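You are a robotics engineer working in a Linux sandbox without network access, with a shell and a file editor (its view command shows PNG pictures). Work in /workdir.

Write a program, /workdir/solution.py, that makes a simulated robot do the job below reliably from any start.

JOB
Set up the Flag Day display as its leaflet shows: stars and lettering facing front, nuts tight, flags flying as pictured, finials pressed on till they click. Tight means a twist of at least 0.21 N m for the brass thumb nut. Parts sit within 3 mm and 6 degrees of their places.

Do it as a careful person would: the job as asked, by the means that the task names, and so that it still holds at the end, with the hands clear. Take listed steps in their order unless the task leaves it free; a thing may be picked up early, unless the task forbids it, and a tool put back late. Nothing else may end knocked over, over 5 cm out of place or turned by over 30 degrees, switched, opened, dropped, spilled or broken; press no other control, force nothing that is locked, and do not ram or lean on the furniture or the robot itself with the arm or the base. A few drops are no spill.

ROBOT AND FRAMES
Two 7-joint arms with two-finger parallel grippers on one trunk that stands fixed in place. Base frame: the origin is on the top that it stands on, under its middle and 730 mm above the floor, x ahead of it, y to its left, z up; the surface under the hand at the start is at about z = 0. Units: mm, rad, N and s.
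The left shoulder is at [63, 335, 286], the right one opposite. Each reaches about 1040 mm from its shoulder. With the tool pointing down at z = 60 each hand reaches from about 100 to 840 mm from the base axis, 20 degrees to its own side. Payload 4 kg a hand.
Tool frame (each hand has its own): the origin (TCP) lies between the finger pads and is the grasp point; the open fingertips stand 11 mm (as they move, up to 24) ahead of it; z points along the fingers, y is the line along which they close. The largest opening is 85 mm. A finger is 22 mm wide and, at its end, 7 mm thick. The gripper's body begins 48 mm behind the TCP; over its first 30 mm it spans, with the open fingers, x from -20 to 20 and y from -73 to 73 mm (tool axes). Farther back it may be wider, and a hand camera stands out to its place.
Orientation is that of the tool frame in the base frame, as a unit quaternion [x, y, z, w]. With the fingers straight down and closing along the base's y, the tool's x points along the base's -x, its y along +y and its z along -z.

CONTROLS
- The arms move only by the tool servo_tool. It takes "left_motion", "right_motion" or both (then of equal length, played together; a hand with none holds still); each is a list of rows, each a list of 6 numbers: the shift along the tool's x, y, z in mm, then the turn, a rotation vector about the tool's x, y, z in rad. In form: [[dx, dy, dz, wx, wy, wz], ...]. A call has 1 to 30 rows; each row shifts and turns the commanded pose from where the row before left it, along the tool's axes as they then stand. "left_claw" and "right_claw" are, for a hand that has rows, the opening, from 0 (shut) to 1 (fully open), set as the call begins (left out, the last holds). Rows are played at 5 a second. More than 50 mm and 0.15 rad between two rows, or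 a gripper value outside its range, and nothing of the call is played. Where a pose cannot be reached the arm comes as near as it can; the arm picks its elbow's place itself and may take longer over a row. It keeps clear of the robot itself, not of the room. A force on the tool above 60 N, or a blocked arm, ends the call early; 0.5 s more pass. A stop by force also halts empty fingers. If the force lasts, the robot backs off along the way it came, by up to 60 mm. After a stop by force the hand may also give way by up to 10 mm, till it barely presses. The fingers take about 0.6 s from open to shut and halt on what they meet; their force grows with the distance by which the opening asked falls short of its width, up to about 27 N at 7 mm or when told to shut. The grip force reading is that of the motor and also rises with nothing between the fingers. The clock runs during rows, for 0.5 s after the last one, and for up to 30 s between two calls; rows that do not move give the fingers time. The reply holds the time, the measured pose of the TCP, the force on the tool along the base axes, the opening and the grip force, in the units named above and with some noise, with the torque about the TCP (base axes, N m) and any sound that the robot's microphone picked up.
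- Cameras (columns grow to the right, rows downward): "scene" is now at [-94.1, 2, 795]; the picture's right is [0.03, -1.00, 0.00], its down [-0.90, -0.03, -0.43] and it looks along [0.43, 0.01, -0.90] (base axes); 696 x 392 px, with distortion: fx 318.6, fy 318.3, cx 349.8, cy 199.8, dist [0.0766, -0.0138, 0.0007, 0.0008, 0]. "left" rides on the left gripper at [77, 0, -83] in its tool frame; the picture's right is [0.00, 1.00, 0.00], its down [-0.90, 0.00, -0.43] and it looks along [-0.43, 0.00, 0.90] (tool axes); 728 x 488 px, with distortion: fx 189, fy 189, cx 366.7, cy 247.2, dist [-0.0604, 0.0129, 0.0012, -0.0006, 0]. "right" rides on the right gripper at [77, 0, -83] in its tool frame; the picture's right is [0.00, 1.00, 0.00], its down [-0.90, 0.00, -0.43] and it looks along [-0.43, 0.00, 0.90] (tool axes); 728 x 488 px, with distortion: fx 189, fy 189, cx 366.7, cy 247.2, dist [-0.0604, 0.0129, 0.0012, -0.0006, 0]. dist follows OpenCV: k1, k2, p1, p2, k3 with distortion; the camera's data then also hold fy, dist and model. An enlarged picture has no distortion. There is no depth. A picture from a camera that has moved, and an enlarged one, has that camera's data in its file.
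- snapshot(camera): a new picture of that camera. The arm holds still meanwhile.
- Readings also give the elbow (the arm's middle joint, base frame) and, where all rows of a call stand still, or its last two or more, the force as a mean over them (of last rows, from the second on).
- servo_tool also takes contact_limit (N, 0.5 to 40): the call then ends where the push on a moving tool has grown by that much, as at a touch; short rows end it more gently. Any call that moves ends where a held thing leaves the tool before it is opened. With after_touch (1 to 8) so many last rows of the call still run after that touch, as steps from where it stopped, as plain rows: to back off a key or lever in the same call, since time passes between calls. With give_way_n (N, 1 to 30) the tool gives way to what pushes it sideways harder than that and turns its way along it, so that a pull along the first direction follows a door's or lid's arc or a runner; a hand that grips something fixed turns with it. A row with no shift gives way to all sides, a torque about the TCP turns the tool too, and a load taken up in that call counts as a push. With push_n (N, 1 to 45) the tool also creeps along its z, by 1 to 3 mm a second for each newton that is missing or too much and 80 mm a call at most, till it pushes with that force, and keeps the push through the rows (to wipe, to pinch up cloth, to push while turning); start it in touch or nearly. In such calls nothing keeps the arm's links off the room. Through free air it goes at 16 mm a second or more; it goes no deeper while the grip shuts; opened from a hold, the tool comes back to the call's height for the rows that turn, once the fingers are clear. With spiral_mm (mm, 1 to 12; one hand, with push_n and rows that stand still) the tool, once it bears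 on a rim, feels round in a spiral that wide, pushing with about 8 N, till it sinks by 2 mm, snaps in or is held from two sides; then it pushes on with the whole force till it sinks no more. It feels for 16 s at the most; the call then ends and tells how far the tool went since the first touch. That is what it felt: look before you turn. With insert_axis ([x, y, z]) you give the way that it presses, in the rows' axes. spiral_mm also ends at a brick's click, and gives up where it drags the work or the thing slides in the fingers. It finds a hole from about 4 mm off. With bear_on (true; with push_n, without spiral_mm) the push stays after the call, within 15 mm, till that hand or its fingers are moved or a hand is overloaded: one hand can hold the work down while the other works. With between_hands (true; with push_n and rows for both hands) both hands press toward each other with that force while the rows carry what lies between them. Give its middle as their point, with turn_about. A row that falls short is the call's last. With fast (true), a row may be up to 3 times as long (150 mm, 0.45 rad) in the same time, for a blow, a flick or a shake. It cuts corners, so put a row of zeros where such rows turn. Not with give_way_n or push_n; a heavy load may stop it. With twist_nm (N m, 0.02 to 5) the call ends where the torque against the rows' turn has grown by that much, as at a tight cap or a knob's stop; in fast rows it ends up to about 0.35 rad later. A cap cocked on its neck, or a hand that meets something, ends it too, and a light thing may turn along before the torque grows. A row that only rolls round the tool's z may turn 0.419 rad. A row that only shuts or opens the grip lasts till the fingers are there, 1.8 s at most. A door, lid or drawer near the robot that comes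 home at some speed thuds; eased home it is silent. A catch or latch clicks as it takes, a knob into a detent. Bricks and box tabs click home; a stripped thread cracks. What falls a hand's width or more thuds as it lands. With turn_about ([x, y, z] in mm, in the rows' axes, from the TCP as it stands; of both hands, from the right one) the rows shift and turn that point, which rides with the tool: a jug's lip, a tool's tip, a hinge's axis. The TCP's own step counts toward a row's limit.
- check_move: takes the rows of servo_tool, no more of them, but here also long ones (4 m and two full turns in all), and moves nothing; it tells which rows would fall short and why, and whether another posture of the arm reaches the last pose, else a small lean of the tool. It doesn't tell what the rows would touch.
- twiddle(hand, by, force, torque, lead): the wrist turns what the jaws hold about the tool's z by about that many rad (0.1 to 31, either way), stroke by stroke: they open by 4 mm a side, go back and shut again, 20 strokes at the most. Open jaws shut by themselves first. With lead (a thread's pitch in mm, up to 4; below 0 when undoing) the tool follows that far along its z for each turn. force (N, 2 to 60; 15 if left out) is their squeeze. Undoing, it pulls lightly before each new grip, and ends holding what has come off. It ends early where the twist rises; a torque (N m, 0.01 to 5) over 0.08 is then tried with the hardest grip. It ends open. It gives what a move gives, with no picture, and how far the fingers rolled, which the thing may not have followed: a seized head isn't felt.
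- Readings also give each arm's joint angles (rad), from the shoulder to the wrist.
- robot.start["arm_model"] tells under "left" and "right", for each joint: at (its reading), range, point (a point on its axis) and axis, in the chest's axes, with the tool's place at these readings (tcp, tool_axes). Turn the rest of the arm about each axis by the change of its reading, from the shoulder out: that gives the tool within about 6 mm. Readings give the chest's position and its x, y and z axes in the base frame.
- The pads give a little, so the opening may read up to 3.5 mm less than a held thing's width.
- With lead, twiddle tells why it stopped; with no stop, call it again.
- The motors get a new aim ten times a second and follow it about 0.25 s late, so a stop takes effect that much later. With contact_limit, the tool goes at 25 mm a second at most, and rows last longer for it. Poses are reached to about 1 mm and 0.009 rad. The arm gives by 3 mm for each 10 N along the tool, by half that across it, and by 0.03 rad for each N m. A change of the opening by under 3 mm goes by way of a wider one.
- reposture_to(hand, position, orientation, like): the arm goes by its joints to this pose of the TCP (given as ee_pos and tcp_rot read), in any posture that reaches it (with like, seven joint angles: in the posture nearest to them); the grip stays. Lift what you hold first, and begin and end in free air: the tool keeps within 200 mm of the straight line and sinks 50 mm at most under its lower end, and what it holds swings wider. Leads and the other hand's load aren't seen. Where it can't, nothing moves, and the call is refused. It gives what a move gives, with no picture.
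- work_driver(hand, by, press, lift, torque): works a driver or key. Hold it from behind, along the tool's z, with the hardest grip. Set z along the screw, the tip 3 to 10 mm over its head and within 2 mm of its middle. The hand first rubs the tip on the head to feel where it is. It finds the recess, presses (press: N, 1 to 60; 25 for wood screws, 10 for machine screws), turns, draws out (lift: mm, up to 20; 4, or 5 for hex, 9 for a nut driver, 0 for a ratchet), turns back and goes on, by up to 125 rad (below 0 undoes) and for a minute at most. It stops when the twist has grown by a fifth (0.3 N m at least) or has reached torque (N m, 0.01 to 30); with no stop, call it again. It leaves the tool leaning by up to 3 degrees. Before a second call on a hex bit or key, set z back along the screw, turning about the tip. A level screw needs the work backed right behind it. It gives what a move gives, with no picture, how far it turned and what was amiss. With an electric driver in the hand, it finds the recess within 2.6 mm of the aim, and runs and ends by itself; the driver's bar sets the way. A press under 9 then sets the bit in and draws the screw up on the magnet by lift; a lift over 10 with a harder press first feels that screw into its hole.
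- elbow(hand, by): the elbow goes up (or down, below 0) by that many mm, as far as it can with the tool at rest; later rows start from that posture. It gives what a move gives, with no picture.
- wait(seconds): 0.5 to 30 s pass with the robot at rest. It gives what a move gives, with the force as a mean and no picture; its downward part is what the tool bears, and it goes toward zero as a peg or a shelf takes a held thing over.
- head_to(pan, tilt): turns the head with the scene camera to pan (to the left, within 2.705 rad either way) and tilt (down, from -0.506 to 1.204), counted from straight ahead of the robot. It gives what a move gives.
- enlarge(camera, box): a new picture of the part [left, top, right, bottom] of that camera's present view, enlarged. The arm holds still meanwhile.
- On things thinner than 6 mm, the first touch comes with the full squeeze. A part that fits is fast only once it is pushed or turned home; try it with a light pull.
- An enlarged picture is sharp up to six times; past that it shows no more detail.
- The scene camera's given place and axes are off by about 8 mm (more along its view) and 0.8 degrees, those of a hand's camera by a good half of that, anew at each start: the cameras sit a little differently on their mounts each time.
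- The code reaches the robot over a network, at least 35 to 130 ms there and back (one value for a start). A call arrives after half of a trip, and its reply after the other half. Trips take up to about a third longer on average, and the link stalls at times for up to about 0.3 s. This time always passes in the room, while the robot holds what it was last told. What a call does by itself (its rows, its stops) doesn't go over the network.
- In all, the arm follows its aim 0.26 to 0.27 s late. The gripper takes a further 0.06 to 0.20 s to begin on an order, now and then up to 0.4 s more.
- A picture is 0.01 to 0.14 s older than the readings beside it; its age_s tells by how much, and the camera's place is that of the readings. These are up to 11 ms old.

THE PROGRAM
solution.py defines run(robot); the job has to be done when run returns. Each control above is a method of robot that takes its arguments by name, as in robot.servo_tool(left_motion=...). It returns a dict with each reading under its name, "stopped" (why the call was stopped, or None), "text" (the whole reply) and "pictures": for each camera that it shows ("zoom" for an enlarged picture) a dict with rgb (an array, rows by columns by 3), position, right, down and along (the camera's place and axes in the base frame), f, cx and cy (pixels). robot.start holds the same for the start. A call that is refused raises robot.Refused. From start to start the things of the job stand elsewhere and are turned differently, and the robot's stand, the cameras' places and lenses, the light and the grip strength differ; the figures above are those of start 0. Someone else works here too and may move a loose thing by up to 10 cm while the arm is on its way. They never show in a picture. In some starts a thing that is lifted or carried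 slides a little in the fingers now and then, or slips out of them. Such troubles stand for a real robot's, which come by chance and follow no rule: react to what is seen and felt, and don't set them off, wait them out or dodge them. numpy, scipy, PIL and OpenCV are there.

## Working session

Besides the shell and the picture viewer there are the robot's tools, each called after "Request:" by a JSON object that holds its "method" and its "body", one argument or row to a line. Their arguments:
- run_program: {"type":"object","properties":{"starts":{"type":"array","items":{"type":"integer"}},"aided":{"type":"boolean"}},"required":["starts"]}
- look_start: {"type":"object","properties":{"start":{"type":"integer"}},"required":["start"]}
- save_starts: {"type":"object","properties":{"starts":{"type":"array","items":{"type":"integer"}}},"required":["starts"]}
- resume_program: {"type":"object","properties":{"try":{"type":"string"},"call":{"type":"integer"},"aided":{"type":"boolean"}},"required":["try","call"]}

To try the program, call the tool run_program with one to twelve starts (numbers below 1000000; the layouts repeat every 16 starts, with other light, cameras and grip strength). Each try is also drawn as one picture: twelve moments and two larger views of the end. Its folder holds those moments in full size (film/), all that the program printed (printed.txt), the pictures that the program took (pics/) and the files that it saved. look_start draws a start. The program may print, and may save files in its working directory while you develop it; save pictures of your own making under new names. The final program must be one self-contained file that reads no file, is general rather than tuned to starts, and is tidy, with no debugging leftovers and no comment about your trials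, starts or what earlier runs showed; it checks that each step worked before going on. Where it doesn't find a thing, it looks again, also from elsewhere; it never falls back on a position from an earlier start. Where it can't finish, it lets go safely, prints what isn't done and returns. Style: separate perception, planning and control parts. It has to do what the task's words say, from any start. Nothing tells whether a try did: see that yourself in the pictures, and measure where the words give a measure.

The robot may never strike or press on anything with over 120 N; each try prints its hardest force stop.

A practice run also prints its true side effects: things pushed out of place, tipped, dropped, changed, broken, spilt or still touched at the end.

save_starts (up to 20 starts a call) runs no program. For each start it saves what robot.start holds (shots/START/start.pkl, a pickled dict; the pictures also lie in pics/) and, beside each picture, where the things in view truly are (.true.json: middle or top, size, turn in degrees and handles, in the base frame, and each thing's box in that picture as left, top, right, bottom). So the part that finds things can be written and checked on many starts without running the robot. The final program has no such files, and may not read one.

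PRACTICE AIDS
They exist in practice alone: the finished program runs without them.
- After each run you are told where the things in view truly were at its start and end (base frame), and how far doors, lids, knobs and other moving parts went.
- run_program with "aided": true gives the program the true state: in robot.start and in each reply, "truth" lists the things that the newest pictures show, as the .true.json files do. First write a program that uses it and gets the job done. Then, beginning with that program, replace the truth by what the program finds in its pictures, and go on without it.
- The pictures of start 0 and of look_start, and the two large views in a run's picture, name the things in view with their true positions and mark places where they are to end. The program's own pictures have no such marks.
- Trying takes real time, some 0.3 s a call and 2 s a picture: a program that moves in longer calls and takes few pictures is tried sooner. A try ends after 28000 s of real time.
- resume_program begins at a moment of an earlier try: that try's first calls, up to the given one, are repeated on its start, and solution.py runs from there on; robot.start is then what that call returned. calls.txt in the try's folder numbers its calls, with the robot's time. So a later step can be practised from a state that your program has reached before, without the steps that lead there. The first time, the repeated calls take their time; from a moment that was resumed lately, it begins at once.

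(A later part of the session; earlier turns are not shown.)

```bash
cd /workdir && wc -l src/*.py && cat src/a_models.py
```

```text
   334 src/a_models.py
   524 src/b_perception.py
   514 src/c_planning.py
   214 src/d_control.py
   636 src/e_job.py
  2222 total
"""Sets up the Flag Day display in the order of its leaflet.

Parts of this file: geometry, models of the kit, perception, planning, control, the job.
Lengths are in mm and angles in rad; a pose is a 4 x 4 matrix, in the base frame unless said otherwise.
"""
from contextlib import suppress
from dataclasses import dataclass, field, replace
from itertools import product

import cv2
import numpy as np
from scipy.optimize import linear_sum_assignment
from scipy.spatial.transform import Rotation

# ======================================================================================
# Geometry
# ======================================================================================

X, Y, Z = np.eye(3)
DEG = np.pi / 180


def frame(position=(0, 0, 0), rotation=np.eye(3)):
    pose = np.eye(4)
    pose[:3, :3], pose[:3, 3] = rotation, position
    return pose


def shift(x=0.0, y=0.0, z=0.0):
    return frame((x, y, z))


def turn(vector):
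    return frame(rotation=cv2.Rodrigues(np.asarray(vector, float))[0])


def nudge(twist):
    """The pose for three shifts and a rotation vector."""
    return shift(*twist[:3]) @ turn(twist[3:6])


def inverse(pose):
    return frame(-pose[:3, :3].T @ pose[:3, 3], pose[:3, :3].T)


def carry(pose, points):
    return np.asarray(points, float) @ pose[:3, :3].T + pose[:3, 3]


def carry_each(poses, points):
    """The points as each of the poses carries them: an array of poses by points by 3."""
    return points @ poses[:, :3, :3].transpose(0, 2, 1) + poses[:, None, :3, 3]


def rotation_vector(pose):
    return Rotation.from_matrix(pose[:3, :3]).as_rotvec()


def angle_between(a, b):
    return np.linalg.norm(rotation_vector(inverse(a) @ b))


def distance(a, b):
    return np.linalg.norm(a[:3, 3] - b[:3, 3])


def blend(a, b, share):
    """The pose at that share of the straight way from a to b."""
    rotation = (a @ turn(share * rotation_vector(inverse(a) @ b)))[:3, :3]
    return frame(a[:3, 3] + share * (b[:3, 3] - a[:3, 3]), rotation)


def from_axes(position, axes):
    left, _, right = np.linalg.svd(np.transpose(axes))
    return frame(position, left @ right)


def on_table(x, y, yaw=0.0):
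    return shift(x, y) @ turn(yaw * Z)


def heading(pose):
    return np.arctan2(pose[1, 0], pose[0, 0])


def upright(pose):
    return pose[2, 2] > 0.65


def unit(vector):
    return vector / (np.linalg.norm(vector, axis=-1, keepdims=True) + 1e-12)


@dataclass(eq=False)
class Box:
    pose: np.ndarray
    half: np.ndarray

    @staticmethod
    def spanning(xs, ys, zs):
        ends = np.array([xs, ys, zs], float)
        return Box(frame(ends.mean(axis=1)), np.abs(ends[:, 1] - ends[:, 0]) / 2)

    @staticmethod
    def along(start, end, radius):
        """The box around a link."""
        axis = unit(end - start)
        side = unit(np.cross(axis, (0.01, 1.0, 0.0)))
        pose = from_axes((start + end) / 2, (side, np.cross(axis, side), axis))
        return Box(pose, radius + Z * np.linalg.norm(end - start) / 2)

    def moved(self, pose):
        return type(self)(pose @ self.pose, self.half)

    def corners(self):
        return carry(self.pose, np.array(list(product((-1, 1), repeat=3))) * self.half)

    def gaps(self, points):
        """How far the points lie outside the box; below zero inside it."""
        return signed_length(np.abs(carry(inverse(self.pose), points)) - self.half)

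    def crossing(self, eye, points):
        """At which shares of the way from the eye to each point the ray enters and leaves the box."""
        back = inverse(self.pose)
        start = carry(back, eye)
        ray = carry(back, points) - start + 1e-9
        a, b = (-self.half - start) / ray, (self.half - start) / ray
        return np.minimum(a, b).max(axis=1), np.minimum(np.maximum(a, b).min(axis=1), 0.995)

    def hides(self, eye, points):
        enter, leave = self.crossing(eye, points)
        return (0 < enter) & (enter < leave)


class Drum(Box):
    """The cylinder about y that fits into the box."""

    def gaps(self, points):
        local = carry(inverse(self.pose), points)
        beyond = np.stack([np.hypot(local[..., 0], local[..., 2]), np.abs(local[..., 1])], axis=-1) - self.half[:2]
        return signed_length(beyond)

    def hides(self, eye, points):
        shares = np.linspace(*self.crossing(eye, points), 12, axis=1)
        inside = self.gaps(eye + shares[..., None] * (points - eye)[:, None]) < 0
        return super().hides(eye, points) & inside.any(axis=1)


def signed_length(beyond):
    return np.linalg.norm(np.maximum(beyond, 0), axis=-1) + np.minimum(beyond.max(axis=-1), 0)


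def ring(radius, z=0.0, count=36):
    angle = np.linspace(0, 2 * np.pi, count, endpoint=False)
    return np.c_[radius * np.cos(angle), radius * np.sin(angle), np.full(count, z)]


def oblong(dx, dy):
    return np.array([(-dx, -dy, 0), (dx, -dy, 0), (dx, dy, 0), (-dx, dy, 0)], float)


def lathe(*profile, count=36):
    """The points of a convex body of revolution, from (z, radius) pairs."""
    return np.vstack([ring(radius, z, count) for z, radius in profile])


def block(xs, ys, zs):
    return Box.spanning(xs, ys, zs).corners()


def balls(radius, xs, ys, zs):
    return np.array([(*centre, radius) for centre in product(xs, ys, zs)], float)


# ======================================================================================
# Models of the kit, the room and the hand
# A part's origin is the middle of its underside; x runs to the display's right, y to its back.
# ======================================================================================

FOOT_TOP, PLINTH_HEIGHT, EAR_HEIGHT, DOME_RADIUS = 17.8, 12.0, 14.0, 64.0
STUD_X, STUD_Y, STUD_TOP, STUD_HOLE = 98.0, 12.0, 54.0, 3.65
SLOT_Y, SLOT_HALF, SLOT_DEPTH = -40.0, (50.6, 3.3), 12.0
PLAQUE_HALF, PLAQUE_HEIGHT, HOLDER_FLOOR, HOLDER_TOP = 50.0, 42.0, 5.0, 16.0
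NUT_HEIGHT, THREAD_LENGTH, THREAD_PITCH, TIGHT = 14.0, 7.3, 1.0, 0.21
FINIAL_HEIGHT, FINIAL_SOCKET = 34.0, 10.0
STAFF_RADIUS, SOCKET_RADIUS, SOCKET_DEPTH, RACK_FLOOR, RACK_TOP = 4.0, 4.2, 30.0, 10.0, 36.0
STAFF_LENGTH = {"white": 180.0, "blue": 165.0, "red": 150.0}
BANNER_LENGTH, BANNER_HEIGHT, BANNER_DROP = 74.0, 48.0, 16.0
SAG = 2 * DEG       # a flag leans this much towards its banner, in the rack and in its socket
RACK_PITCH, RACK_ORDER = 56.0, ("white", "blue", "blue", "red", "red")
LEAFLET_HALF, LEAFLET_SLANT, LEAFLET_LEAN = 210.0, 297.0, 25 * DEG

# The arch's sockets in the leaflet's order: staff colour, lean to the right, y. Banners fly to the side they lean to.
SOCKETS = [("white", 0.0, 15.0), ("blue", 22 * DEG, 0.0), ("blue", -22 * DEG, 0.0),
           ("red", 44 * DEG, -15.0), ("red", -44 * DEG, -15.0)]


def socket_mouth(lean, y):
    """A socket's mouth in the arch's frame, with z out of the socket and x the way its banner flies."""
    return shift(y=y) @ turn(lean * Y) @ shift(z=DOME_RADIUS) @ turn((np.pi if lean < 0 else 0.0) * Z)


def sagged(pose, pivot):
    """A flag's pose once it has leant over about that height of its staff."""
    return pose @ shift(z=pivot) @ turn(SAG * Y) @ shift(z=-pivot)


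def rack_slot(number):
    """Where a flag stands in the rack, whose origin is under the first flag and whose x is the way the banners fly."""
    return sagged(shift(0, -number * RACK_PITCH, RACK_FLOOR), 100)


@dataclass(eq=False)
class Shape:
    """What a kind of thing looks like and how much room it takes, in its own frame."""
    name: str
    colour: str
    pieces: list                                    # convex point sets that make up its outline
    boxes: list                                     # its bulk as an obstacle
    balls: np.ndarray = None                        # its bulk when carried
    holes: list = field(default_factory=list)       # rims of dark holes, anticlockwise seen from outside
    creases: list = field(default_factory=list)     # rims of faces that show within the outline, likewise
    rests: list = field(default_factory=lambda: [np.eye(4)])   # the ways it can lie on the table
    period: float = 2 * np.pi                       # the turn about z after which its outline repeats


def foot_shape():
    slot, top = oblong(*SLOT_HALF) + (0, SLOT_Y, FOOT_TOP), oblong(125, 55) + (0, 0, FOOT_TOP)
    studs = [Box.spanning((x - 3, x + 3), (STUD_Y - 3, STUD_Y + 3), (FOOT_TOP, STUD_TOP)) for x in (-STUD_X, STUD_X)]
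    body = Box.spanning((-125, 125), (-55, 55), (0, FOOT_TOP))
    return Shape("foot", "iron", [body.corners()], [body] + studs, holes=[slot], creases=[top], period=np.pi)


def stud_holes(z):
    return [ring(STUD_HOLE, z) + (x, 0, 0) for x in (-STUD_X, STUD_X)]


def plinth_shape():
    body = Box.spanning((-116, 116), (-29, 29), (0, PLINTH_HEIGHT))
    return Shape("plinth", "red", [body.corners()], [body], balls(7, np.linspace(-110, 110, 15), (-23, 0, 23), [7]),
                 stud_holes(PLINTH_HEIGHT), period=np.pi)


def arch_shape():
    angle = np.linspace(0, np.pi, 41)
    dome = np.array([(DOME_RADIUS * np.cos(a), y, DOME_RADIUS * np.sin(a)) for a in angle for y in (-27, 27)])
    ears = Box.spanning((-112, 112), (-18, 18), (0, EAR_HEIGHT))
    drum = Drum(np.eye(4), np.array([DOME_RADIUS, 27, DOME_RADIUS]))
    sockets = [carry(socket_mouth(lean, y), ring(SOCKET_RADIUS, -1.8)) for _, lean, y in SOCKETS]
    bulk = np.vstack([balls(8, np.linspace(-105, 105, 15), (-11, 11), [8]), balls(14, (-48, -16, 16, 48), (-14, 14), [15]),
                      balls(24, (-20, 20), [0], [38])])
    return Shape("arch", "blue", [dome, ears.corners()], [ears, drum], bulk, stud_holes(EAR_HEIGHT) + sockets,
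                 period=np.pi)


def nut_shape():
    wheel = carry(turn(15 * DEG * Z), lathe((3.3, 14), (NUT_HEIGHT - 0.3, 14), (NUT_HEIGHT, 13.7), count=12))
    return Shape("nut", "gold", [wheel], [Box.spanning((-12, 12), (-12, 12), (0, NUT_HEIGHT))],
                 balls(7, (-6, 6), (-6, 6), [7]), period=30 * DEG)


def plaque_shape(hidden=0.0):
    body = Box.spanning((-50, 50), (-3, 3), (hidden, PLAQUE_HEIGHT))
    return Shape("plaque", "white", [body.corners()], [body], balls(4, np.linspace(-46, 46, 9), [0], (4, 21, 38)),
                 rests=[shift(z=HOLDER_FLOOR)], period=np.pi)


def flag_shape(colour):
    top, r = STAFF_LENGTH[colour], STAFF_RADIUS
    staff = lathe((0, r - 1), (1, r), (top - 1, r), (top, r - 1))
    low, high = top - BANNER_DROP - BANNER_HEIGHT, top - BANNER_DROP
    boxes = [Box.spanning((-r, r), (-r, r), (0, top)), Box.spanning((r, r + BANNER_LENGTH), (-1, 1), (low, high))]
    bulk = np.vstack([balls(r, [0], [0], np.linspace(r, top - r, 16)),
                      balls(4, np.linspace(12, BANNER_LENGTH, 6), [0], np.linspace(low + 4, high - 4, 4))])
    return Shape(colour + " flag", colour, [staff], boxes, bulk, creases=[ring(r - 1, top)], rests=[shift(z=RACK_FLOOR)])


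def finial_shape():
    pieces = [lathe((0, 7.5), (13.5, 7.5), (15, 5.5)),
              lathe((16, 5.5), (18, 7.3), (20, 8.0), (23, 7.4), (27, 5.4), (31, 3.1), (FINIAL_HEIGHT, 1.0))]
    return Shape("finial", "gold", pieces, [Box.spanning((-7, 7), (-7, 7), (0, FINIAL_HEIGHT))],
                 balls(7, [0], [0], (7, 17, 27)), period=0.0)


def leaflet_shape():
    sheet = Box.spanning((-LEAFLET_HALF, LEAFLET_HALF), (0, 3), (0, LEAFLET_SLANT)).moved(turn(-LEAFLET_LEAN * X))
    prop = Box.spanning((-LEAFLET_HALF, LEAFLET_HALF), (70, 190), (0, 150))
    return Shape("leaflet", "white", [sheet.corners()], [sheet, prop])


FOOT, PLINTH, ARCH, NUT, FINIAL, LEAFLET = (make() for make in (foot_shape, plinth_shape, arch_shape, nut_shape,
                                                                finial_shape, leaflet_shape))
PLAQUE, PLAQUE_IN_HOLDER = plaque_shape(), plaque_shape(HOLDER_TOP - HOLDER_FLOOR)
FLAGS = {colour: flag_shape(colour) for colour in STAFF_LENGTH}

KIT = {PLINTH: 1, ARCH: 1, NUT: 2, PLAQUE: 1, FINIAL: 5} | {shape: RACK_ORDER.count(colour) for colour, shape in FLAGS.items()}

RACK = Box.spanning((-27, 21), (-4 * RACK_PITCH - 33, 33), (0, RACK_TOP))
HOLDER = Box.spanning((-62, 62), (-18, 18), (0, HOLDER_TOP))

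TOOL_DOWN = turn(np.pi * Y)
FULL_OPENING, WRIST_BACK, CAMERA_AT = 85.0, 309.0, (77.0, 0.0, -83.0)
TRUNK = [Box.spanning((-50, 50), (-50, 50), (0, 45)), Box.spanning((-110, 92), (-27, 27), (60, 112)),
         Box.spanning((-18, 18), (-18, 18), (0, 720)).moved(shift(-8, 0, 110) @ turn(-16 * DEG * Y)),
         Box.spanning((-220, -50), (-70, 70), (740, 900))]


def fingertip(opening):
    """How far the fingertips stand ahead of the TCP."""
    return np.interp(opening, (0, 15, 29, 45, 59, 72, 85), (24.3, 24.4, 23.7, 21.8, 19.0, 15.5, 11.0))


def hand_balls(opening):
    """The bulk of the gripper with its cameras, in the tool frame."""
    tip, y = fingertip(opening), opening / 2

    def pair(radius, xs, side, zs):
        return balls(radius, xs, (-side, side), zs)

    return np.vstack([pair(3.5, (-7.5, 0, 7.5), y + 3.5, [tip - 3.5]), pair(6, (-5, 5), y + 6, (tip - 11, tip - 21, tip - 31)),
                      pair(9, (-4, 4), y + 19, [tip - 48]), pair(9, (-9, 9), y + 4, [tip - 50]),
                      pair(13, [0], 31 + 0.65 * y, [tip - 65]), pair(14, [0], 45 + y / 3, [-68]), pair(21, [0], 14, [-69]),
                      pair(17, [-42], 10, (-93, -114)), pair(25, [81], 8, [-101]), pair(27, [55], 26, [-160]),
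                      balls(41, [0], [0], (-108, -140))])


def hand_boxes(opening):
    """What the hand hides from its own camera, in the tool frame."""
    tip, y = fingertip(opening), opening / 2
    boxes = [Box.spanning((-21, 21), (-45, 45), (-85, -48))]
    for side in (-1, 1):
        boxes.append(Box.spanning((-12, 12), (side * (y + 0.3), side * (y + 13)), (tip - 40, tip + 0.7)))
        boxes.append(Box.spanning((-19, 19), (side * (y + 0.3), side * (y + 40)), (-80, tip - 33)))
    return boxes
```

```bash
cd /workdir && cat src/b_perception.py
```

```text
# ======================================================================================
# Perception
# ======================================================================================

def ramp(value, off, on):
    return np.clip((value - off) / (on - off), 0, 1)


# Colour classes, from the logarithms of red/green, blue/green and brightness relative to the table's wood.
COLOURS = {
    "gold": lambda r, b, light: ramp(b + np.minimum(r, 0) - np.clip(light, 0, 0.2), -0.33, -0.55) * ramp(np.abs(r - 0.15), 0.55, 0.35),
    "red": lambda r, b, light: ramp(r, 0.35, 0.65),
    "blue": lambda r, b, light: ramp(b, 0.4, 0.6) * ramp(r, 0.2, 0.05) * ramp(light, 0.1, -0.2),
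    "iron": lambda r, b, light: ramp(b, 0.05, 0.18) * ramp(b, 0.6, 0.45) * ramp(np.abs(r + 0.15), 0.35, 0.2)
    * ramp(light, -0.2, -0.45),
    "white": lambda r, b, light: ramp(b - r, 0.06, 0.2) * ramp(b, 0.5, 0.38) * ramp(light, -0.7, -0.45)
    * ramp(r, -0.45, -0.3),
}


class View:
    """A picture as a pinhole camera sees it, with that camera's pose."""

    def __init__(self, picture, pose):
        self.rgb, self.pose = np.ascontiguousarray(picture["rgb"]), pose
        self.f, self.centre = picture["f"], np.array([picture["cx"], picture["cy"]])
        if "dist" in picture:
            lens = np.array([[self.f, 0, picture["cx"]], [0, picture["fy"], picture["cy"]], [0, 0, 1]])
            flat = np.array([[self.f, 0, picture["cx"]], [0, self.f, picture["cy"]], [0, 0, 1]])
            self.rgb = cv2.undistort(self.rgb, lens, np.asarray(picture["dist"], float), None, flat)
        self.size = np.array(self.rgb.shape[1::-1])
        self.smooth = cv2.GaussianBlur(self.rgb.astype(np.float32), (0, 0), 0.8)
        self.wood = None        # the table's colour in this camera
        self.tool = None        # the tool's pose, for a hand camera
        self.screens = []       # boxes that hide what lies behind them
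        self._classes = {}

    @property
    def eye(self):
        return self.pose[:3, 3]

    def pinhole(self, local):
        return local[..., :2] / np.maximum(local[..., 2:], 1.0) * self.f + self.centre

    def project(self, points):
        return self.pinhole(carry(inverse(self.pose), points))

    def depth(self, points):
        return carry(inverse(self.pose), points)[..., 2]

    def ground(self, pixel, z):
        """The point at height z that the pixel shows."""
        ray = self.pose[:3, :3] @ np.append((np.asarray(pixel) - self.centre) / self.f, 1.0)
        return self.eye + ray * (z - self.eye[2]) / min(ray[2], -1e-3)

    def within(self, pixels, border=3):
        return ((pixels >= border) & (pixels < self.size - 1 - border)).all(axis=-1)

    def shows(self, points):
        shown = self.within(self.project(points)) & (self.depth(points) > 10)
        for box in self.screens:
            shown &= ~box.hides(self.eye, points)
        return shown

    def tints(self):
        logs = np.log((self.smooth + 3) / (self.wood + 3)).astype(np.float32)
        return logs[..., 0] - logs[..., 1], logs[..., 2] - logs[..., 1], logs[..., 1]

    def likeness(self, colour):
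        if colour not in self._classes:
            self._classes[colour] = COLOURS[colour](*self.tints()).astype(np.float32)
        return self._classes[colour]

    def evidence(self, colour):
        """+1 where a pixel has the colour, -1 where it has not, 0 where the view is blocked."""
        signed = 2 * self.likeness(colour) - 1
        for box in self.screens:
            if self.depth(box.corners()).min() > 5:
                paint(signed, [self.project(box.corners())], 0.0)
        return signed


def sample(image, pixels):
    pixels = np.asarray(pixels, np.float32)
    grid = pixels.reshape(-1, pixels.shape[-2], 2)
    values = cv2.remap(image, grid, None, cv2.INTER_LINEAR, borderMode=cv2.BORDER_CONSTANT)
    return values.reshape(pixels.shape[:-1] + image.shape[2:])


def paint(image, pixel_sets, value):
    for pixels in pixel_sets:
        hull = cv2.convexHull(np.clip(pixels * 8, -3e5, 3e5).round().astype(np.int32))
        cv2.fillConvexPoly(image, hull, value, shift=3)
    return image


def wood_colour(view):
    """The table's colour: the median of the wood-like pixels in front of the robot."""
    points = np.array(list(product(range(120, 560, 8), range(-350, 350, 8), [0])), float)
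    colours = sample(view.smooth, view.project(points[view.shows(points)])) + 1
    red, blue = np.log(colours[:, 0] / colours[:, 1]), np.log(colours[:, 2] / colours[:, 1])
    warmth = np.where((colours[:, 1] > 45) & (red < 0.6), red - blue, 0.0)
    typical = np.percentile(warmth, 75)
    return np.median(colours[np.abs(warmth - typical) < 0.08], axis=0)


# ---- Fitting a shape's edges to pictures ----

def walk(corners, pixels, spacing):
    """Points and directions along a closed polygon, about that many pixels apart."""
    lengths = np.minimum(np.linalg.norm(np.roll(pixels, -1, axis=0) - pixels, axis=1), 1500.0)
    ends = np.cumsum(lengths)
    marks = np.linspace(0, ends[-1], max(20, int(ends[-1] / spacing)), endpoint=False) + 0.01 * ends[-1]
    marks %= ends[-1] + 1e-9
    side = np.minimum(np.searchsorted(ends, marks), len(ends) - 1)
    steps = (np.roll(corners, -1, axis=0) - corners)[side]
    share = 1 - (ends[side] - marks) / (lengths[side] + 1e-9)
    return corners[side] + steps * np.clip(share, 0, 1)[:, None], unit(steps)


OUTLINE, HOLE, CREASE = range(3)


def visible_edges(shape, local, view):
    """Points on the shape's edges in its own frame, their outward directions in the picture, and their kinds.
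    local is the shape's pose in the camera's frame."""
    def pixels_of(points):
        return view.pinhole(carry(local, points))

    def dots(loop, kind):
        points, along = walk(loop, pixels_of(loop), 5.0)
        tangent = unit(pixels_of(points + 0.05 * along) - pixels_of(points))
        winding = np.sign(cv2.contourArea(pixels_of(loop).astype(np.float32), oriented=True))
        normals = winding * np.c_[tangent[:, 1], -tangent[:, 0]]
        keep = (kind == HOLE) | ((sample(cover, pixels_of(points) + 2.5 * normals) < 60) == (kind == OUTLINE))
        return points[keep], normals[keep], np.full(keep.sum(), kind)

    def facing(rim):
        return unit(np.cross(rim[1] - rim[0], rim[2] - rim[1])) @ unit(inverse(local)[:3, 3] - rim[0])

    loops = [piece[cv2.convexHull(pixels_of(piece).astype(np.float32), returnPoints=False).ravel()] for piece in shape.pieces]
    cover = paint(np.zeros(view.size[::-1], np.uint8), [pixels_of(loop) for loop in loops], 255)
    found = [dots(loop, OUTLINE) for loop in loops] + [dots(rim, HOLE) for rim in shape.holes if facing(rim) > 0.6]
    found += [dots(rim, CREASE) for rim in shape.creases if facing(rim) > 0.2]
    points, normals, kinds = (np.concatenate(column) for column in zip(*found))
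    shown = view.shows(carry(view.pose @ local, points))
    return points[shown], normals[shown], kinds[shown]


def find_edges(view, colour, pixels, normals, kinds, reach, fringe):
    """For each pixel, how far along its normal the picture's edge lies, and whether there is one.
    Colours are judged fringe pixels to either side of the edge, since shiny things mirror their background near it."""
    offsets, kinds = np.arange(-reach - 3, reach + 3.01, 0.5), kinds[:, None]
    line = pixels[:, None] + offsets[None, :, None] * normals[:, None]
    across = np.c_[-normals[:, 1], normals[:, 0]][:, None]
    profile = sum(sample(view.smooth, line + k * across) for k in (-1.2, 0, 1.2)) / 3
    inside, outside = (sample(view.likeness(colour), line[:, 6:-6] + k * normals[:, None]) for k in (-fringe, fringe))
    change = profile[:, 4:] - profile[:, :-4]
    slope = np.where(kinds == HOLE, np.maximum(change.sum(axis=2), 0) / np.sqrt(3), np.linalg.norm(change, axis=2))
    middle = slope[:, 4:-4]
    peak = (middle >= slope[:, 3:-5]) & (middle >= slope[:, 5:-3]) & (middle > 4)
    fitting = np.choose(kinds, [(0.1 + inside) * (1.15 - outside), 1 / (1 + profile[:, :-12].mean(axis=2) / 15), 0.5 + inside])
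    score = peak * np.sqrt(middle) * fitting * np.exp(-0.5 * (offsets[6:-6] / (0.8 * reach)) ** 2)
    rows, best = np.arange(len(pixels)), score.argmax(axis=1)
    before, at, after = (slope[rows, best + 4 + k] for k in (-2, 0, 2))
    fine = np.clip(0.5 * (before - after) / np.minimum(before - 2 * at + after, -1e-6), -0.5, 0.5)
    sure = (kinds != OUTLINE) | (inside > 0.2) | (middle > STRONG)
    return offsets[6:-6][best] + fine, (sure & (score > 0))[rows, best]


STRONG = 12


def best_placing(shape, view, guess, axes, twists, tolls):
    """Of the poses that the twists about the axes make of the guess, the one whose edges lie best on those of the
    picture. tolls are their handicaps, as shares of all edges."""
    points, normals, _ = visible_edges(shape, inverse(view.pose) @ guess, view)
    if len(points) < 8:
        return guess
    moves = np.tile(np.eye(4), (len(twists), 1, 1))
    moves[:, :3, 3], moves[:, :3, :3] = twists[:, :3], Rotation.from_rotvec(twists[:, 3:]).as_matrix()
    poses = axes @ moves @ inverse(axes) @ guess
    pixels = view.project(carry_each(poses, points))
    across = normals * max(1.0, 0.25 * view.f / np.median(view.depth(carry(guess, points))))
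    along = across[:, ::-1] * (-1, 1)
    steps, slants = (np.linalg.norm(sample(view.smooth, pixels + way) - sample(view.smooth, pixels - way), axis=2) for way in (across, along))
    strength = np.maximum(steps - slants, 0) * view.within(pixels, 6)
    return poses[((strength / (strength + 8)).mean(axis=1) - tolls).argmax()]


def disc(radius, pitch):
    spots = np.array(list(product(np.arange(-radius, radius + 1e-6, pitch), repeat=2)))
    return spots[np.linalg.norm(spots, axis=1) <= radius]


@dataclass(eq=False)
class Fit:
    values: np.ndarray          # the fitted parameters
    spread: np.ndarray          # their standard errors
    count: int = 0              # the number of points on the visible outline that the pictures confirm
    total: int = 0              # the number of all its points
    weakest: float = 0.0        # the confirmed share of its least confirmed side
    pose: np.ndarray = None

    @property
    def support(self):
        return self.count / max(self.total, 1)

    @property
    def score(self):
        return 2 * self.count - self.total

    def holds(self, support=0.6, weakest=0.0):
        return self.support >= support and self.weakest >= weakest and self.count >= 15


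def weakest_side(normals, confirmed):
    """The least share of confirmed points among the four sides of an outline."""
    angles = np.arctan2(normals[:, 1], normals[:, 0])
    sides = np.round((angles - np.angle(np.exp(4j * angles).sum()) / 4) / (np.pi / 2)).astype(int) % 4
    return min((confirmed[sides == side].mean() for side in range(4) if np.sum(sides == side) >= 3), default=0.0)


@dataclass(eq=False)
class Edges:
    """A shape's visible edge points and where one picture shows them."""
    view: View
    points: np.ndarray
    normals: np.ndarray
    kinds: np.ndarray
    seen_at: np.ndarray
    found: np.ndarray
    tolerance: np.ndarray

    def misses(self, local):
        return ((self.view.pinhole(carry(local, self.points)) - self.seen_at) * self.normals).sum(axis=1)


def match_edges(shape, local, view, reach):
    points, normals, kinds = visible_edges(shape, local, view)
    if not len(points):
        return None
    placed = carry(local, points)
    pixels, per_mm = view.pinhole(placed), view.f / np.median(placed[:, 2])
    span = int(np.clip(max(reach, 0.7) * per_mm, 3, 70))
    offset, found = find_edges(view, shape.colour, pixels, normals, kinds, span, max(3.0, 0.9 * per_mm))
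    return Edges(view, points, normals, kinds, pixels + offset[:, None] * normals, found, np.full(len(points), span / 6))


def align(shape, views, local_pose, sigma, reach):
    """Finds the parameters for which the shape's edges meet those of the pictures.
    local_pose(values, view) is the shape's pose in the camera's frame; sigma is each parameter's prior spread, and
    reach is how many mm the edges may be off at first."""
    def gather(name):
        return np.concatenate([getattr(edges, name) for edges in matches])

    def misses(trial):
        return np.concatenate([edges.misses(local_pose(trial, edges.view)) for edges in matches])

    sigma = np.asarray(sigma, float)
    free, values = np.flatnonzero(sigma), np.zeros(len(sigma))
    for share in (1.0, 1.0, 0.5, 0.25, 0.0, 0.0, 0.0):
        matches = [edges for view in views if (edges := match_edges(shape, local_pose(values, view), view, share * reach))]
        if not matches or gather("found").sum() < 8:
            return Fit(values, sigma)
        found, tolerance, on_outline = gather("found"), gather("tolerance"), gather("kinds") == OUTLINE
        errors = misses(values)
        slopes = [(misses(values + 1e-4 * sigma * np.eye(len(sigma))[k]) - errors) / 1e-4 for k in free]
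        slopes, swell = np.transpose(slopes + [0.5 * on_outline]), 0.0      # blur makes a whole outline swell or shrink
        for loosen in (4, 2, 1, 1, 1):
            weights = found / (1 + (errors / (loosen * tolerance)) ** 2) / (2 * tolerance) ** 2
            normal = slopes.T @ (slopes * weights[:, None]) + np.eye(len(free) + 1)
            step = -np.linalg.solve(normal, slopes.T @ (weights * errors) + np.append(values[free] / sigma[free], swell))
            values[free] += step[:-1] * sigma[free]
            errors, swell = errors + slopes @ step, swell + step[-1]
    spread = sigma.copy()
    spread[free] *= np.sqrt(np.diag(np.linalg.inv(normal)))[:-1]
    confirmed = (found & (np.abs(errors) < 3 * tolerance))[on_outline]
    return Fit(values, spread, int(confirmed.sum()), len(confirmed), weakest_side(gather("normals")[on_outline], confirmed))


def fit_pose(shape, views, guess, axes, sigma, reach):
    """Refines a pose by shifts along and turns about the given axes."""
    rest = inverse(axes) @ guess
    fit = align(shape, views, lambda values, view: inverse(view.pose) @ axes @ nudge(values) @ rest, sigma, reach)
    fit.pose = axes @ nudge(fit.values) @ rest
    return fit


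def fit_on_table(shape, views, guess, reach):
    spin = 0.3 if shape.period or guess[2, 2] < 0.9 else 0.0
    return fit_pose(shape, views, guess, frame(guess[:3, 3]), (30, 30, 0, 0, 0, spin), reach)


def fit_held(shape, view, guess, pads, slide, pivot):
    """A part between the fingers, which may have slid along its own z and pivoted about the pads by about that much."""
    closing = view.tool[:3, 1]
    axes = from_axes(pads, (np.cross(closing, guess[:3, 2]), closing, guess[:3, 2]))
    return fit_pose(shape, [view], guess, axes, (2, 0.7, slide, 0.01, pivot, 0.2 if shape is NUT else 0.005), 6)


def search_held(shape, view, guess, pads, slide):
    """The same, for a part that may have slid or pivoted far."""
    def merit(fit):
        return fit.support + 0.2 * fit.weakest + 0.002 * fit.count - 0.2 * angle_between(guess, fit.pose)

    axes = frame(pads, view.tool[:3, :3])
    extent = np.linalg.norm(carry(guess, np.vstack(shape.pieces)) - pads, axis=1).max()
    pivots = np.arange(0, 0.9, min(10 / extent, 0.25))
    slides = [(0, 0)] if shape in FLAGS.values() else list(product((0, -8, 8), (0, 8)))
    starts = [axes @ nudge((x, 0, z, 0, pivot, 0)) @ inverse(axes) @ guess for pivot in {*pivots, *-pivots} for x, z in slides]
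    return max((fit_held(shape, view, start, pads, slide, 0.06) for start in starts), key=merit)


def fit_mount(views, mount, foot):
    """The camera's true place on the hand and the foot's pose, from pictures of the foot taken from several sides."""
    def local_pose(values, view):
        return inverse(view.tool @ mount @ nudge(values[6:])) @ foot @ nudge(values)

    fit = align(FOOT, views, local_pose, (30, 30, 0, 0, 0, 0.2, 10, 10, 10, 0.03, 0.03, 0.03), 14)
    fit.pose = foot @ nudge(fit.values)
    return fit, mount @ nudge(fit.values[6:])


# ---- Finding things whose place is not known ----

def match_outline(view, signed, shape, pose):
    """Slides the shape's outline over the evidence near that pose.
    Returns the best pose, how many pixels it explains, and how well it is filled and set off from its surroundings."""
    centre = np.vstack(shape.pieces).mean(axis=0)
    for _ in range(2):
        outlines = [view.project(carry(pose, piece)) for piece in shape.pieces]
        low, high = np.vstack(outlines).min(axis=0), np.vstack(outlines).max(axis=0)
        zoom, rim, slack = 72 / (high - low).max(), 6, 34
        size = np.ceil((high - low) * zoom).astype(int) + 2 * rim + 1
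        body = paint(np.zeros(size[::-1], np.float32), [(points - low) * zoom + rim for points in outlines], 1.0)
        halo = cv2.dilate(body, np.ones((2 * rim + 1,) * 2)) - cv2.dilate(body, np.ones((5, 5)))
        warp = np.c_[zoom * np.eye(2), rim + slack - zoom * low]
        patch = cv2.warpAffine(signed, warp, tuple(int(n) for n in size + 2 * slack))
        filled, around = (cv2.matchTemplate(patch, kernel / max(kernel.sum(), 1), cv2.TM_CCORR) for kernel in (body, halo))
        row, column = np.unravel_index((filled - 0.5 * around).argmax(), filled.shape)
        middle = carry(pose, centre)
        moved = view.ground(view.project(middle) + (np.array([column, row]) - slack) / zoom, middle[2])
        pose = shift(*(moved - middle)) @ pose
    return pose, filled[row, column] * body.sum() / zoom ** 2, filled[row, column], -around[row, column]


def find_on_table(view, shapes, allowed=lambda point: True):
    """All things of these shapes, which share a colour, that the view shows lying on the table: (shape, fit) pairs."""
    signed, found = view.evidence(shapes[0].colour), []
    if shapes[0].colour == "white":
        signed = cv2.morphologyEx(signed, cv2.MORPH_CLOSE, np.ones((5, 5)))
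    for _ in range(2):
        count, labels, stats, centres = cv2.connectedComponentsWithStats((signed > 0.2).astype(np.uint8))
        known = len(found)
        for blob in sorted(range(1, count), key=lambda k: -stats[k, cv2.CC_STAT_AREA])[:25]:
            trials = []
            for shape in shapes:
                trials += [(shape, *match_outline(view, signed, shape, pose))
                           for pose in guesses_for(view, shape, centres[blob], stats[blob, cv2.CC_STAT_AREA], allowed)]
            trials = [trial for trial in trials if trial[3] > 0.25 and trial[4] > 0.25]
            for shape, pose, *_ in sorted(trials, key=lambda trial: -trial[2] * (1 + trial[4]))[:2]:
                fit = fit_on_table(shape, [view], pose, 8 if shape.period else 3)
                if fit.holds(0.5):
                    found.append((shape, fit))
                    paint(signed, [view.project(carry(fit.pose, 1.1 * piece)) for piece in shape.pieces], -0.3)
                    break
        if len(found) == known:
            break
    return found


def guesses_for(view, shape, pixel, area, allowed):
    """Poses of the shape that would give a blob of about that area at that pixel."""
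    points = np.vstack(shape.pieces)
    for rest in shape.rests:
        middle = carry(rest, points.mean(axis=0))
        spot = view.ground(pixel, middle[2])
        if area < 12 or not allowed(spot):
            continue
        period = shape.period if rest[2, 2] > 0.9 else 2 * np.pi
        for yaw in np.arange(0, period + 1e-3 * (period == 0), 12 * DEG):
            pose = on_table(spot[0], spot[1], yaw) @ shift(-middle[0], -middle[1]) @ rest
            if view.depth(carry(pose, points)).min() > 20:
                full = cv2.contourArea(cv2.convexHull(view.project(carry(pose, points)).astype(np.float32)))
                if 0.3 < area / max(full, 1) < 3:
                    yield pose


def vote(views, colour, inside, outside, xs, ys):
    """For each shift (x, y) of two point sets, how well the first has the colour and the second has not."""
    grid = np.stack(np.meshgrid(xs, ys, [0.0], indexing="ij"), axis=-1)[:, :, 0]
    score = np.zeros(grid.shape[:2])
    for view in views:
        signed = view.evidence(colour)
        for points, sign in ((inside, 1), (outside, -1)):
            for point in points:
                score += sign * sample(signed, view.project(grid + point)) / len(points)
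    return score / (2 * len(views))


def find_leaflets(view):
    """The poses of the leaflets that lean at the back of the table."""
    lean, found = turn(-LEAFLET_LEAN * X), []
    along, up = np.linspace(-0.95, 0.95, 10) * LEAFLET_HALF, np.linspace(10, 90, 5)
    inside, outside = ([(x, 0, gap) for x in along] + [(side * (LEAFLET_HALF - gap), 0, z) for side in (-1, 1) for z in up]
                       for gap in (6, -9))
    xs, ys, yaws = np.arange(300, 760, 5.0), np.arange(-600, 1100, 8.0), np.arange(-114, -65, 3) * DEG
    scores = np.array([vote([view], "white", carry(turn(yaw * Z) @ lean, inside), carry(turn(yaw * Z) @ lean, outside), xs, ys)
                       for yaw in yaws])
    while scores.max() > 0.45:
        k, i, j = np.unravel_index(scores.argmax(), scores.shape)
        found.append(on_table(xs[i], ys[j], yaws[k]))
        scores[:, :, np.abs(ys - ys[j]) < 2 * LEAFLET_HALF] = 0
    return found


def find_table_edge(views, ys):
    """The y, among those given, at which the wood gives way to the wall on its right; None if that does not show."""
    xs, counts = np.arange(0, 640, 6.0), 0
    sides = [np.array(list(product(xs, ys + aside, [0.0]))) for aside in (-14, -5, 5, 14)]
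    for view in views:
        shown = np.all([view.shows(points) for points in sides], axis=0).reshape(len(xs), -1)
        far, wall, wood, near = (sample(view.tints()[1], view.project(points.reshape(len(xs), -1, 3))) for points in sides)
        step = np.minimum(far, wall + 0.04) - np.maximum(near, wood - 0.04)
        counts += (shown & (step > 0.07) & (np.abs(near) < 0.15)).sum(axis=0)
    return ys[counts.argmax()] if counts.max() > 50 else None


def staff_votes(views, colour, xs, ys):
    """For each spot (x, y), how much it looks as if a staff of that colour stood there in the rack."""
    heights = np.linspace(RACK_TOP + 5, RACK_FLOOR + STAFF_LENGTH[colour] - 5, 14)
    bare = heights[heights < RACK_FLOOR + STAFF_LENGTH[colour] - BANNER_DROP - BANNER_HEIGHT]
    votes = 0
    for view in views:
        beside = 11 * unit(np.cross(Z, (xs.mean(), ys.mean(), 0) - view.eye))
        flanks = [z * Z + side * beside for z in bare for side in (-1, 1)]
        votes = votes + vote([view], colour, [z * Z for z in heights], flanks, xs, ys) / len(views)
    return votes.astype(np.float32)


def find_rack(views, xs, ys, colours):
    """The pose of the rack, found by its staffs of the given colours, and the votes for a staff in each of its slots."""
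    maps = {colour: staff_votes(views, colour, xs, ys) for colour in set(colours)}
    cells = np.stack(np.meshgrid(np.arange(len(ys)), np.arange(len(xs))), axis=-1)
    best = (0.0, None, None)
    for yaw in np.arange(-150, -30, 0.5) * DEG:
        offsets = [carry(turn(yaw * Z), (0, -k * RACK_PITCH, 0))[1::-1] / (xs[1] - xs[0]) for k in range(len(RACK_ORDER))]
        votes = np.array([sample(maps[colour], cells + offset) if colour in maps else np.zeros(cells.shape[:2])
                          for colour, offset in zip(RACK_ORDER, offsets)])
        total = np.maximum(votes, 0).sum(axis=0)
        i, j = np.unravel_index(total.argmax(), total.shape)
        if total[i, j] > best[0]:
            best = (total[i, j], on_table(xs[i], ys[j], yaw), votes[:, i, j])
    return best[1:]


def fit_staff(shape, views, guess, slack, reach):
    """A staff that stands in a hole, whose place is known to within slack, and that can lean a little."""
    return fit_pose(shape, views, guess, guess @ shift(z=SOCKET_DEPTH / 2), (slack, slack, 0, 0.02, 0.02, 0), reach)


# ---- Which way round things are ----

def brightness_at(views, points):
    """The median brightness at the points, in the views that show them; None if none does."""
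    values = [sample(view.smooth, view.project(points))[view.shows(points)].mean(axis=1) for view in views]
    values = np.concatenate(values)
    return np.median(values) if len(values) else None


def face_by_holes(shape, views, pose):
    """The pose or its half turn, whichever puts the shape's holes on dark spots; None if that is not clear."""
    spots = np.array([rim.mean(axis=0) for rim in shape.holes])
    spots = spots[np.abs(spots[:, 1]) > 5]
    options = [pose, pose @ turn(np.pi * Z)]
    light = [brightness_at(views, carry(option, spots)) for option in options]
    if None in light or min(light) > 0.65 * max(light):
        return None
    return options[int(np.argmin(light))]


def face_by_lettering(views, pose):
    """The plaque's pose or its half turn, whichever has the lettering on the front; None if no face is in sight."""
    face = np.array(list(product(np.linspace(-45, 45, 60), [-3.0], np.linspace(24, 38, 12))))
    options = [pose, pose @ turn(np.pi * Z)]
    sights = [(-option[:3, 1] @ unit(view.eye - option[:3, 3]), k, view) for k, option in enumerate(options)
              for view in views if view.shows(carry(option, face)).mean() > 0.6]
    facing, k, view = max(sights, key=lambda sight: sight[0], default=(0, 0, None))
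    if facing < 0.2:
        return None
    points = carry(options[k], face)
    light = sample(view.tints()[2], view.project(points))[view.shows(points)]
    inked = np.percentile(light, 85) - np.percentile(light, 10) > 0.15
    return options[k if inked else 1 - k]


def banner_stripes(shape):
    """Points on the middle lines of a banner's stripes beside and below its canton, and +1 for red, -1 for white."""
    top = STAFF_LENGTH[shape.colour] - BANNER_DROP
    share, stripe = (grid.ravel() for grid in np.meshgrid(np.linspace(0.04, 0.97, 24), np.arange(13)))
    keep = (share > 0.45) | (stripe > 6)
    share, stripe = share[keep], stripe[keep]
    wave = 1.1 * np.sin(3 * np.pi * share + 0.35)
    points = np.c_[STAFF_RADIUS + share * BANNER_LENGTH, wave, top - (stripe + 0.5) * BANNER_HEIGHT / 13]
    return points, 1.0 - 2 * (stripe % 2)


def find_banner(shape, view, staff):
    """Turns the staff's pose about its axis till the banner's stripes meet those in the picture.
    Returns that pose and how well they agree, from 0 to 1."""
    points, sign = banner_stripes(shape)
    redness, slides = view.tints()[0], np.arange(-2.0, 2.1, 0.5)[:, None, None] * Z

    def agreement(pose):
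        shown = view.shows(carry(pose, points))
        seen = sample(redness, view.project(carry(pose, points + slides))) * shown
        seen = (seen - seen.sum(axis=1, keepdims=True) / max(shown.sum(), 1)) * shown
        return (unit(seen) @ unit(sign - sign.mean())).max()

    poses = [staff @ turn(angle * Z) for angle in np.arange(-np.pi, np.pi, 0.5 * DEG)]
    return max(((pose, agreement(pose)) for pose in poses), key=lambda option: option[1])
```

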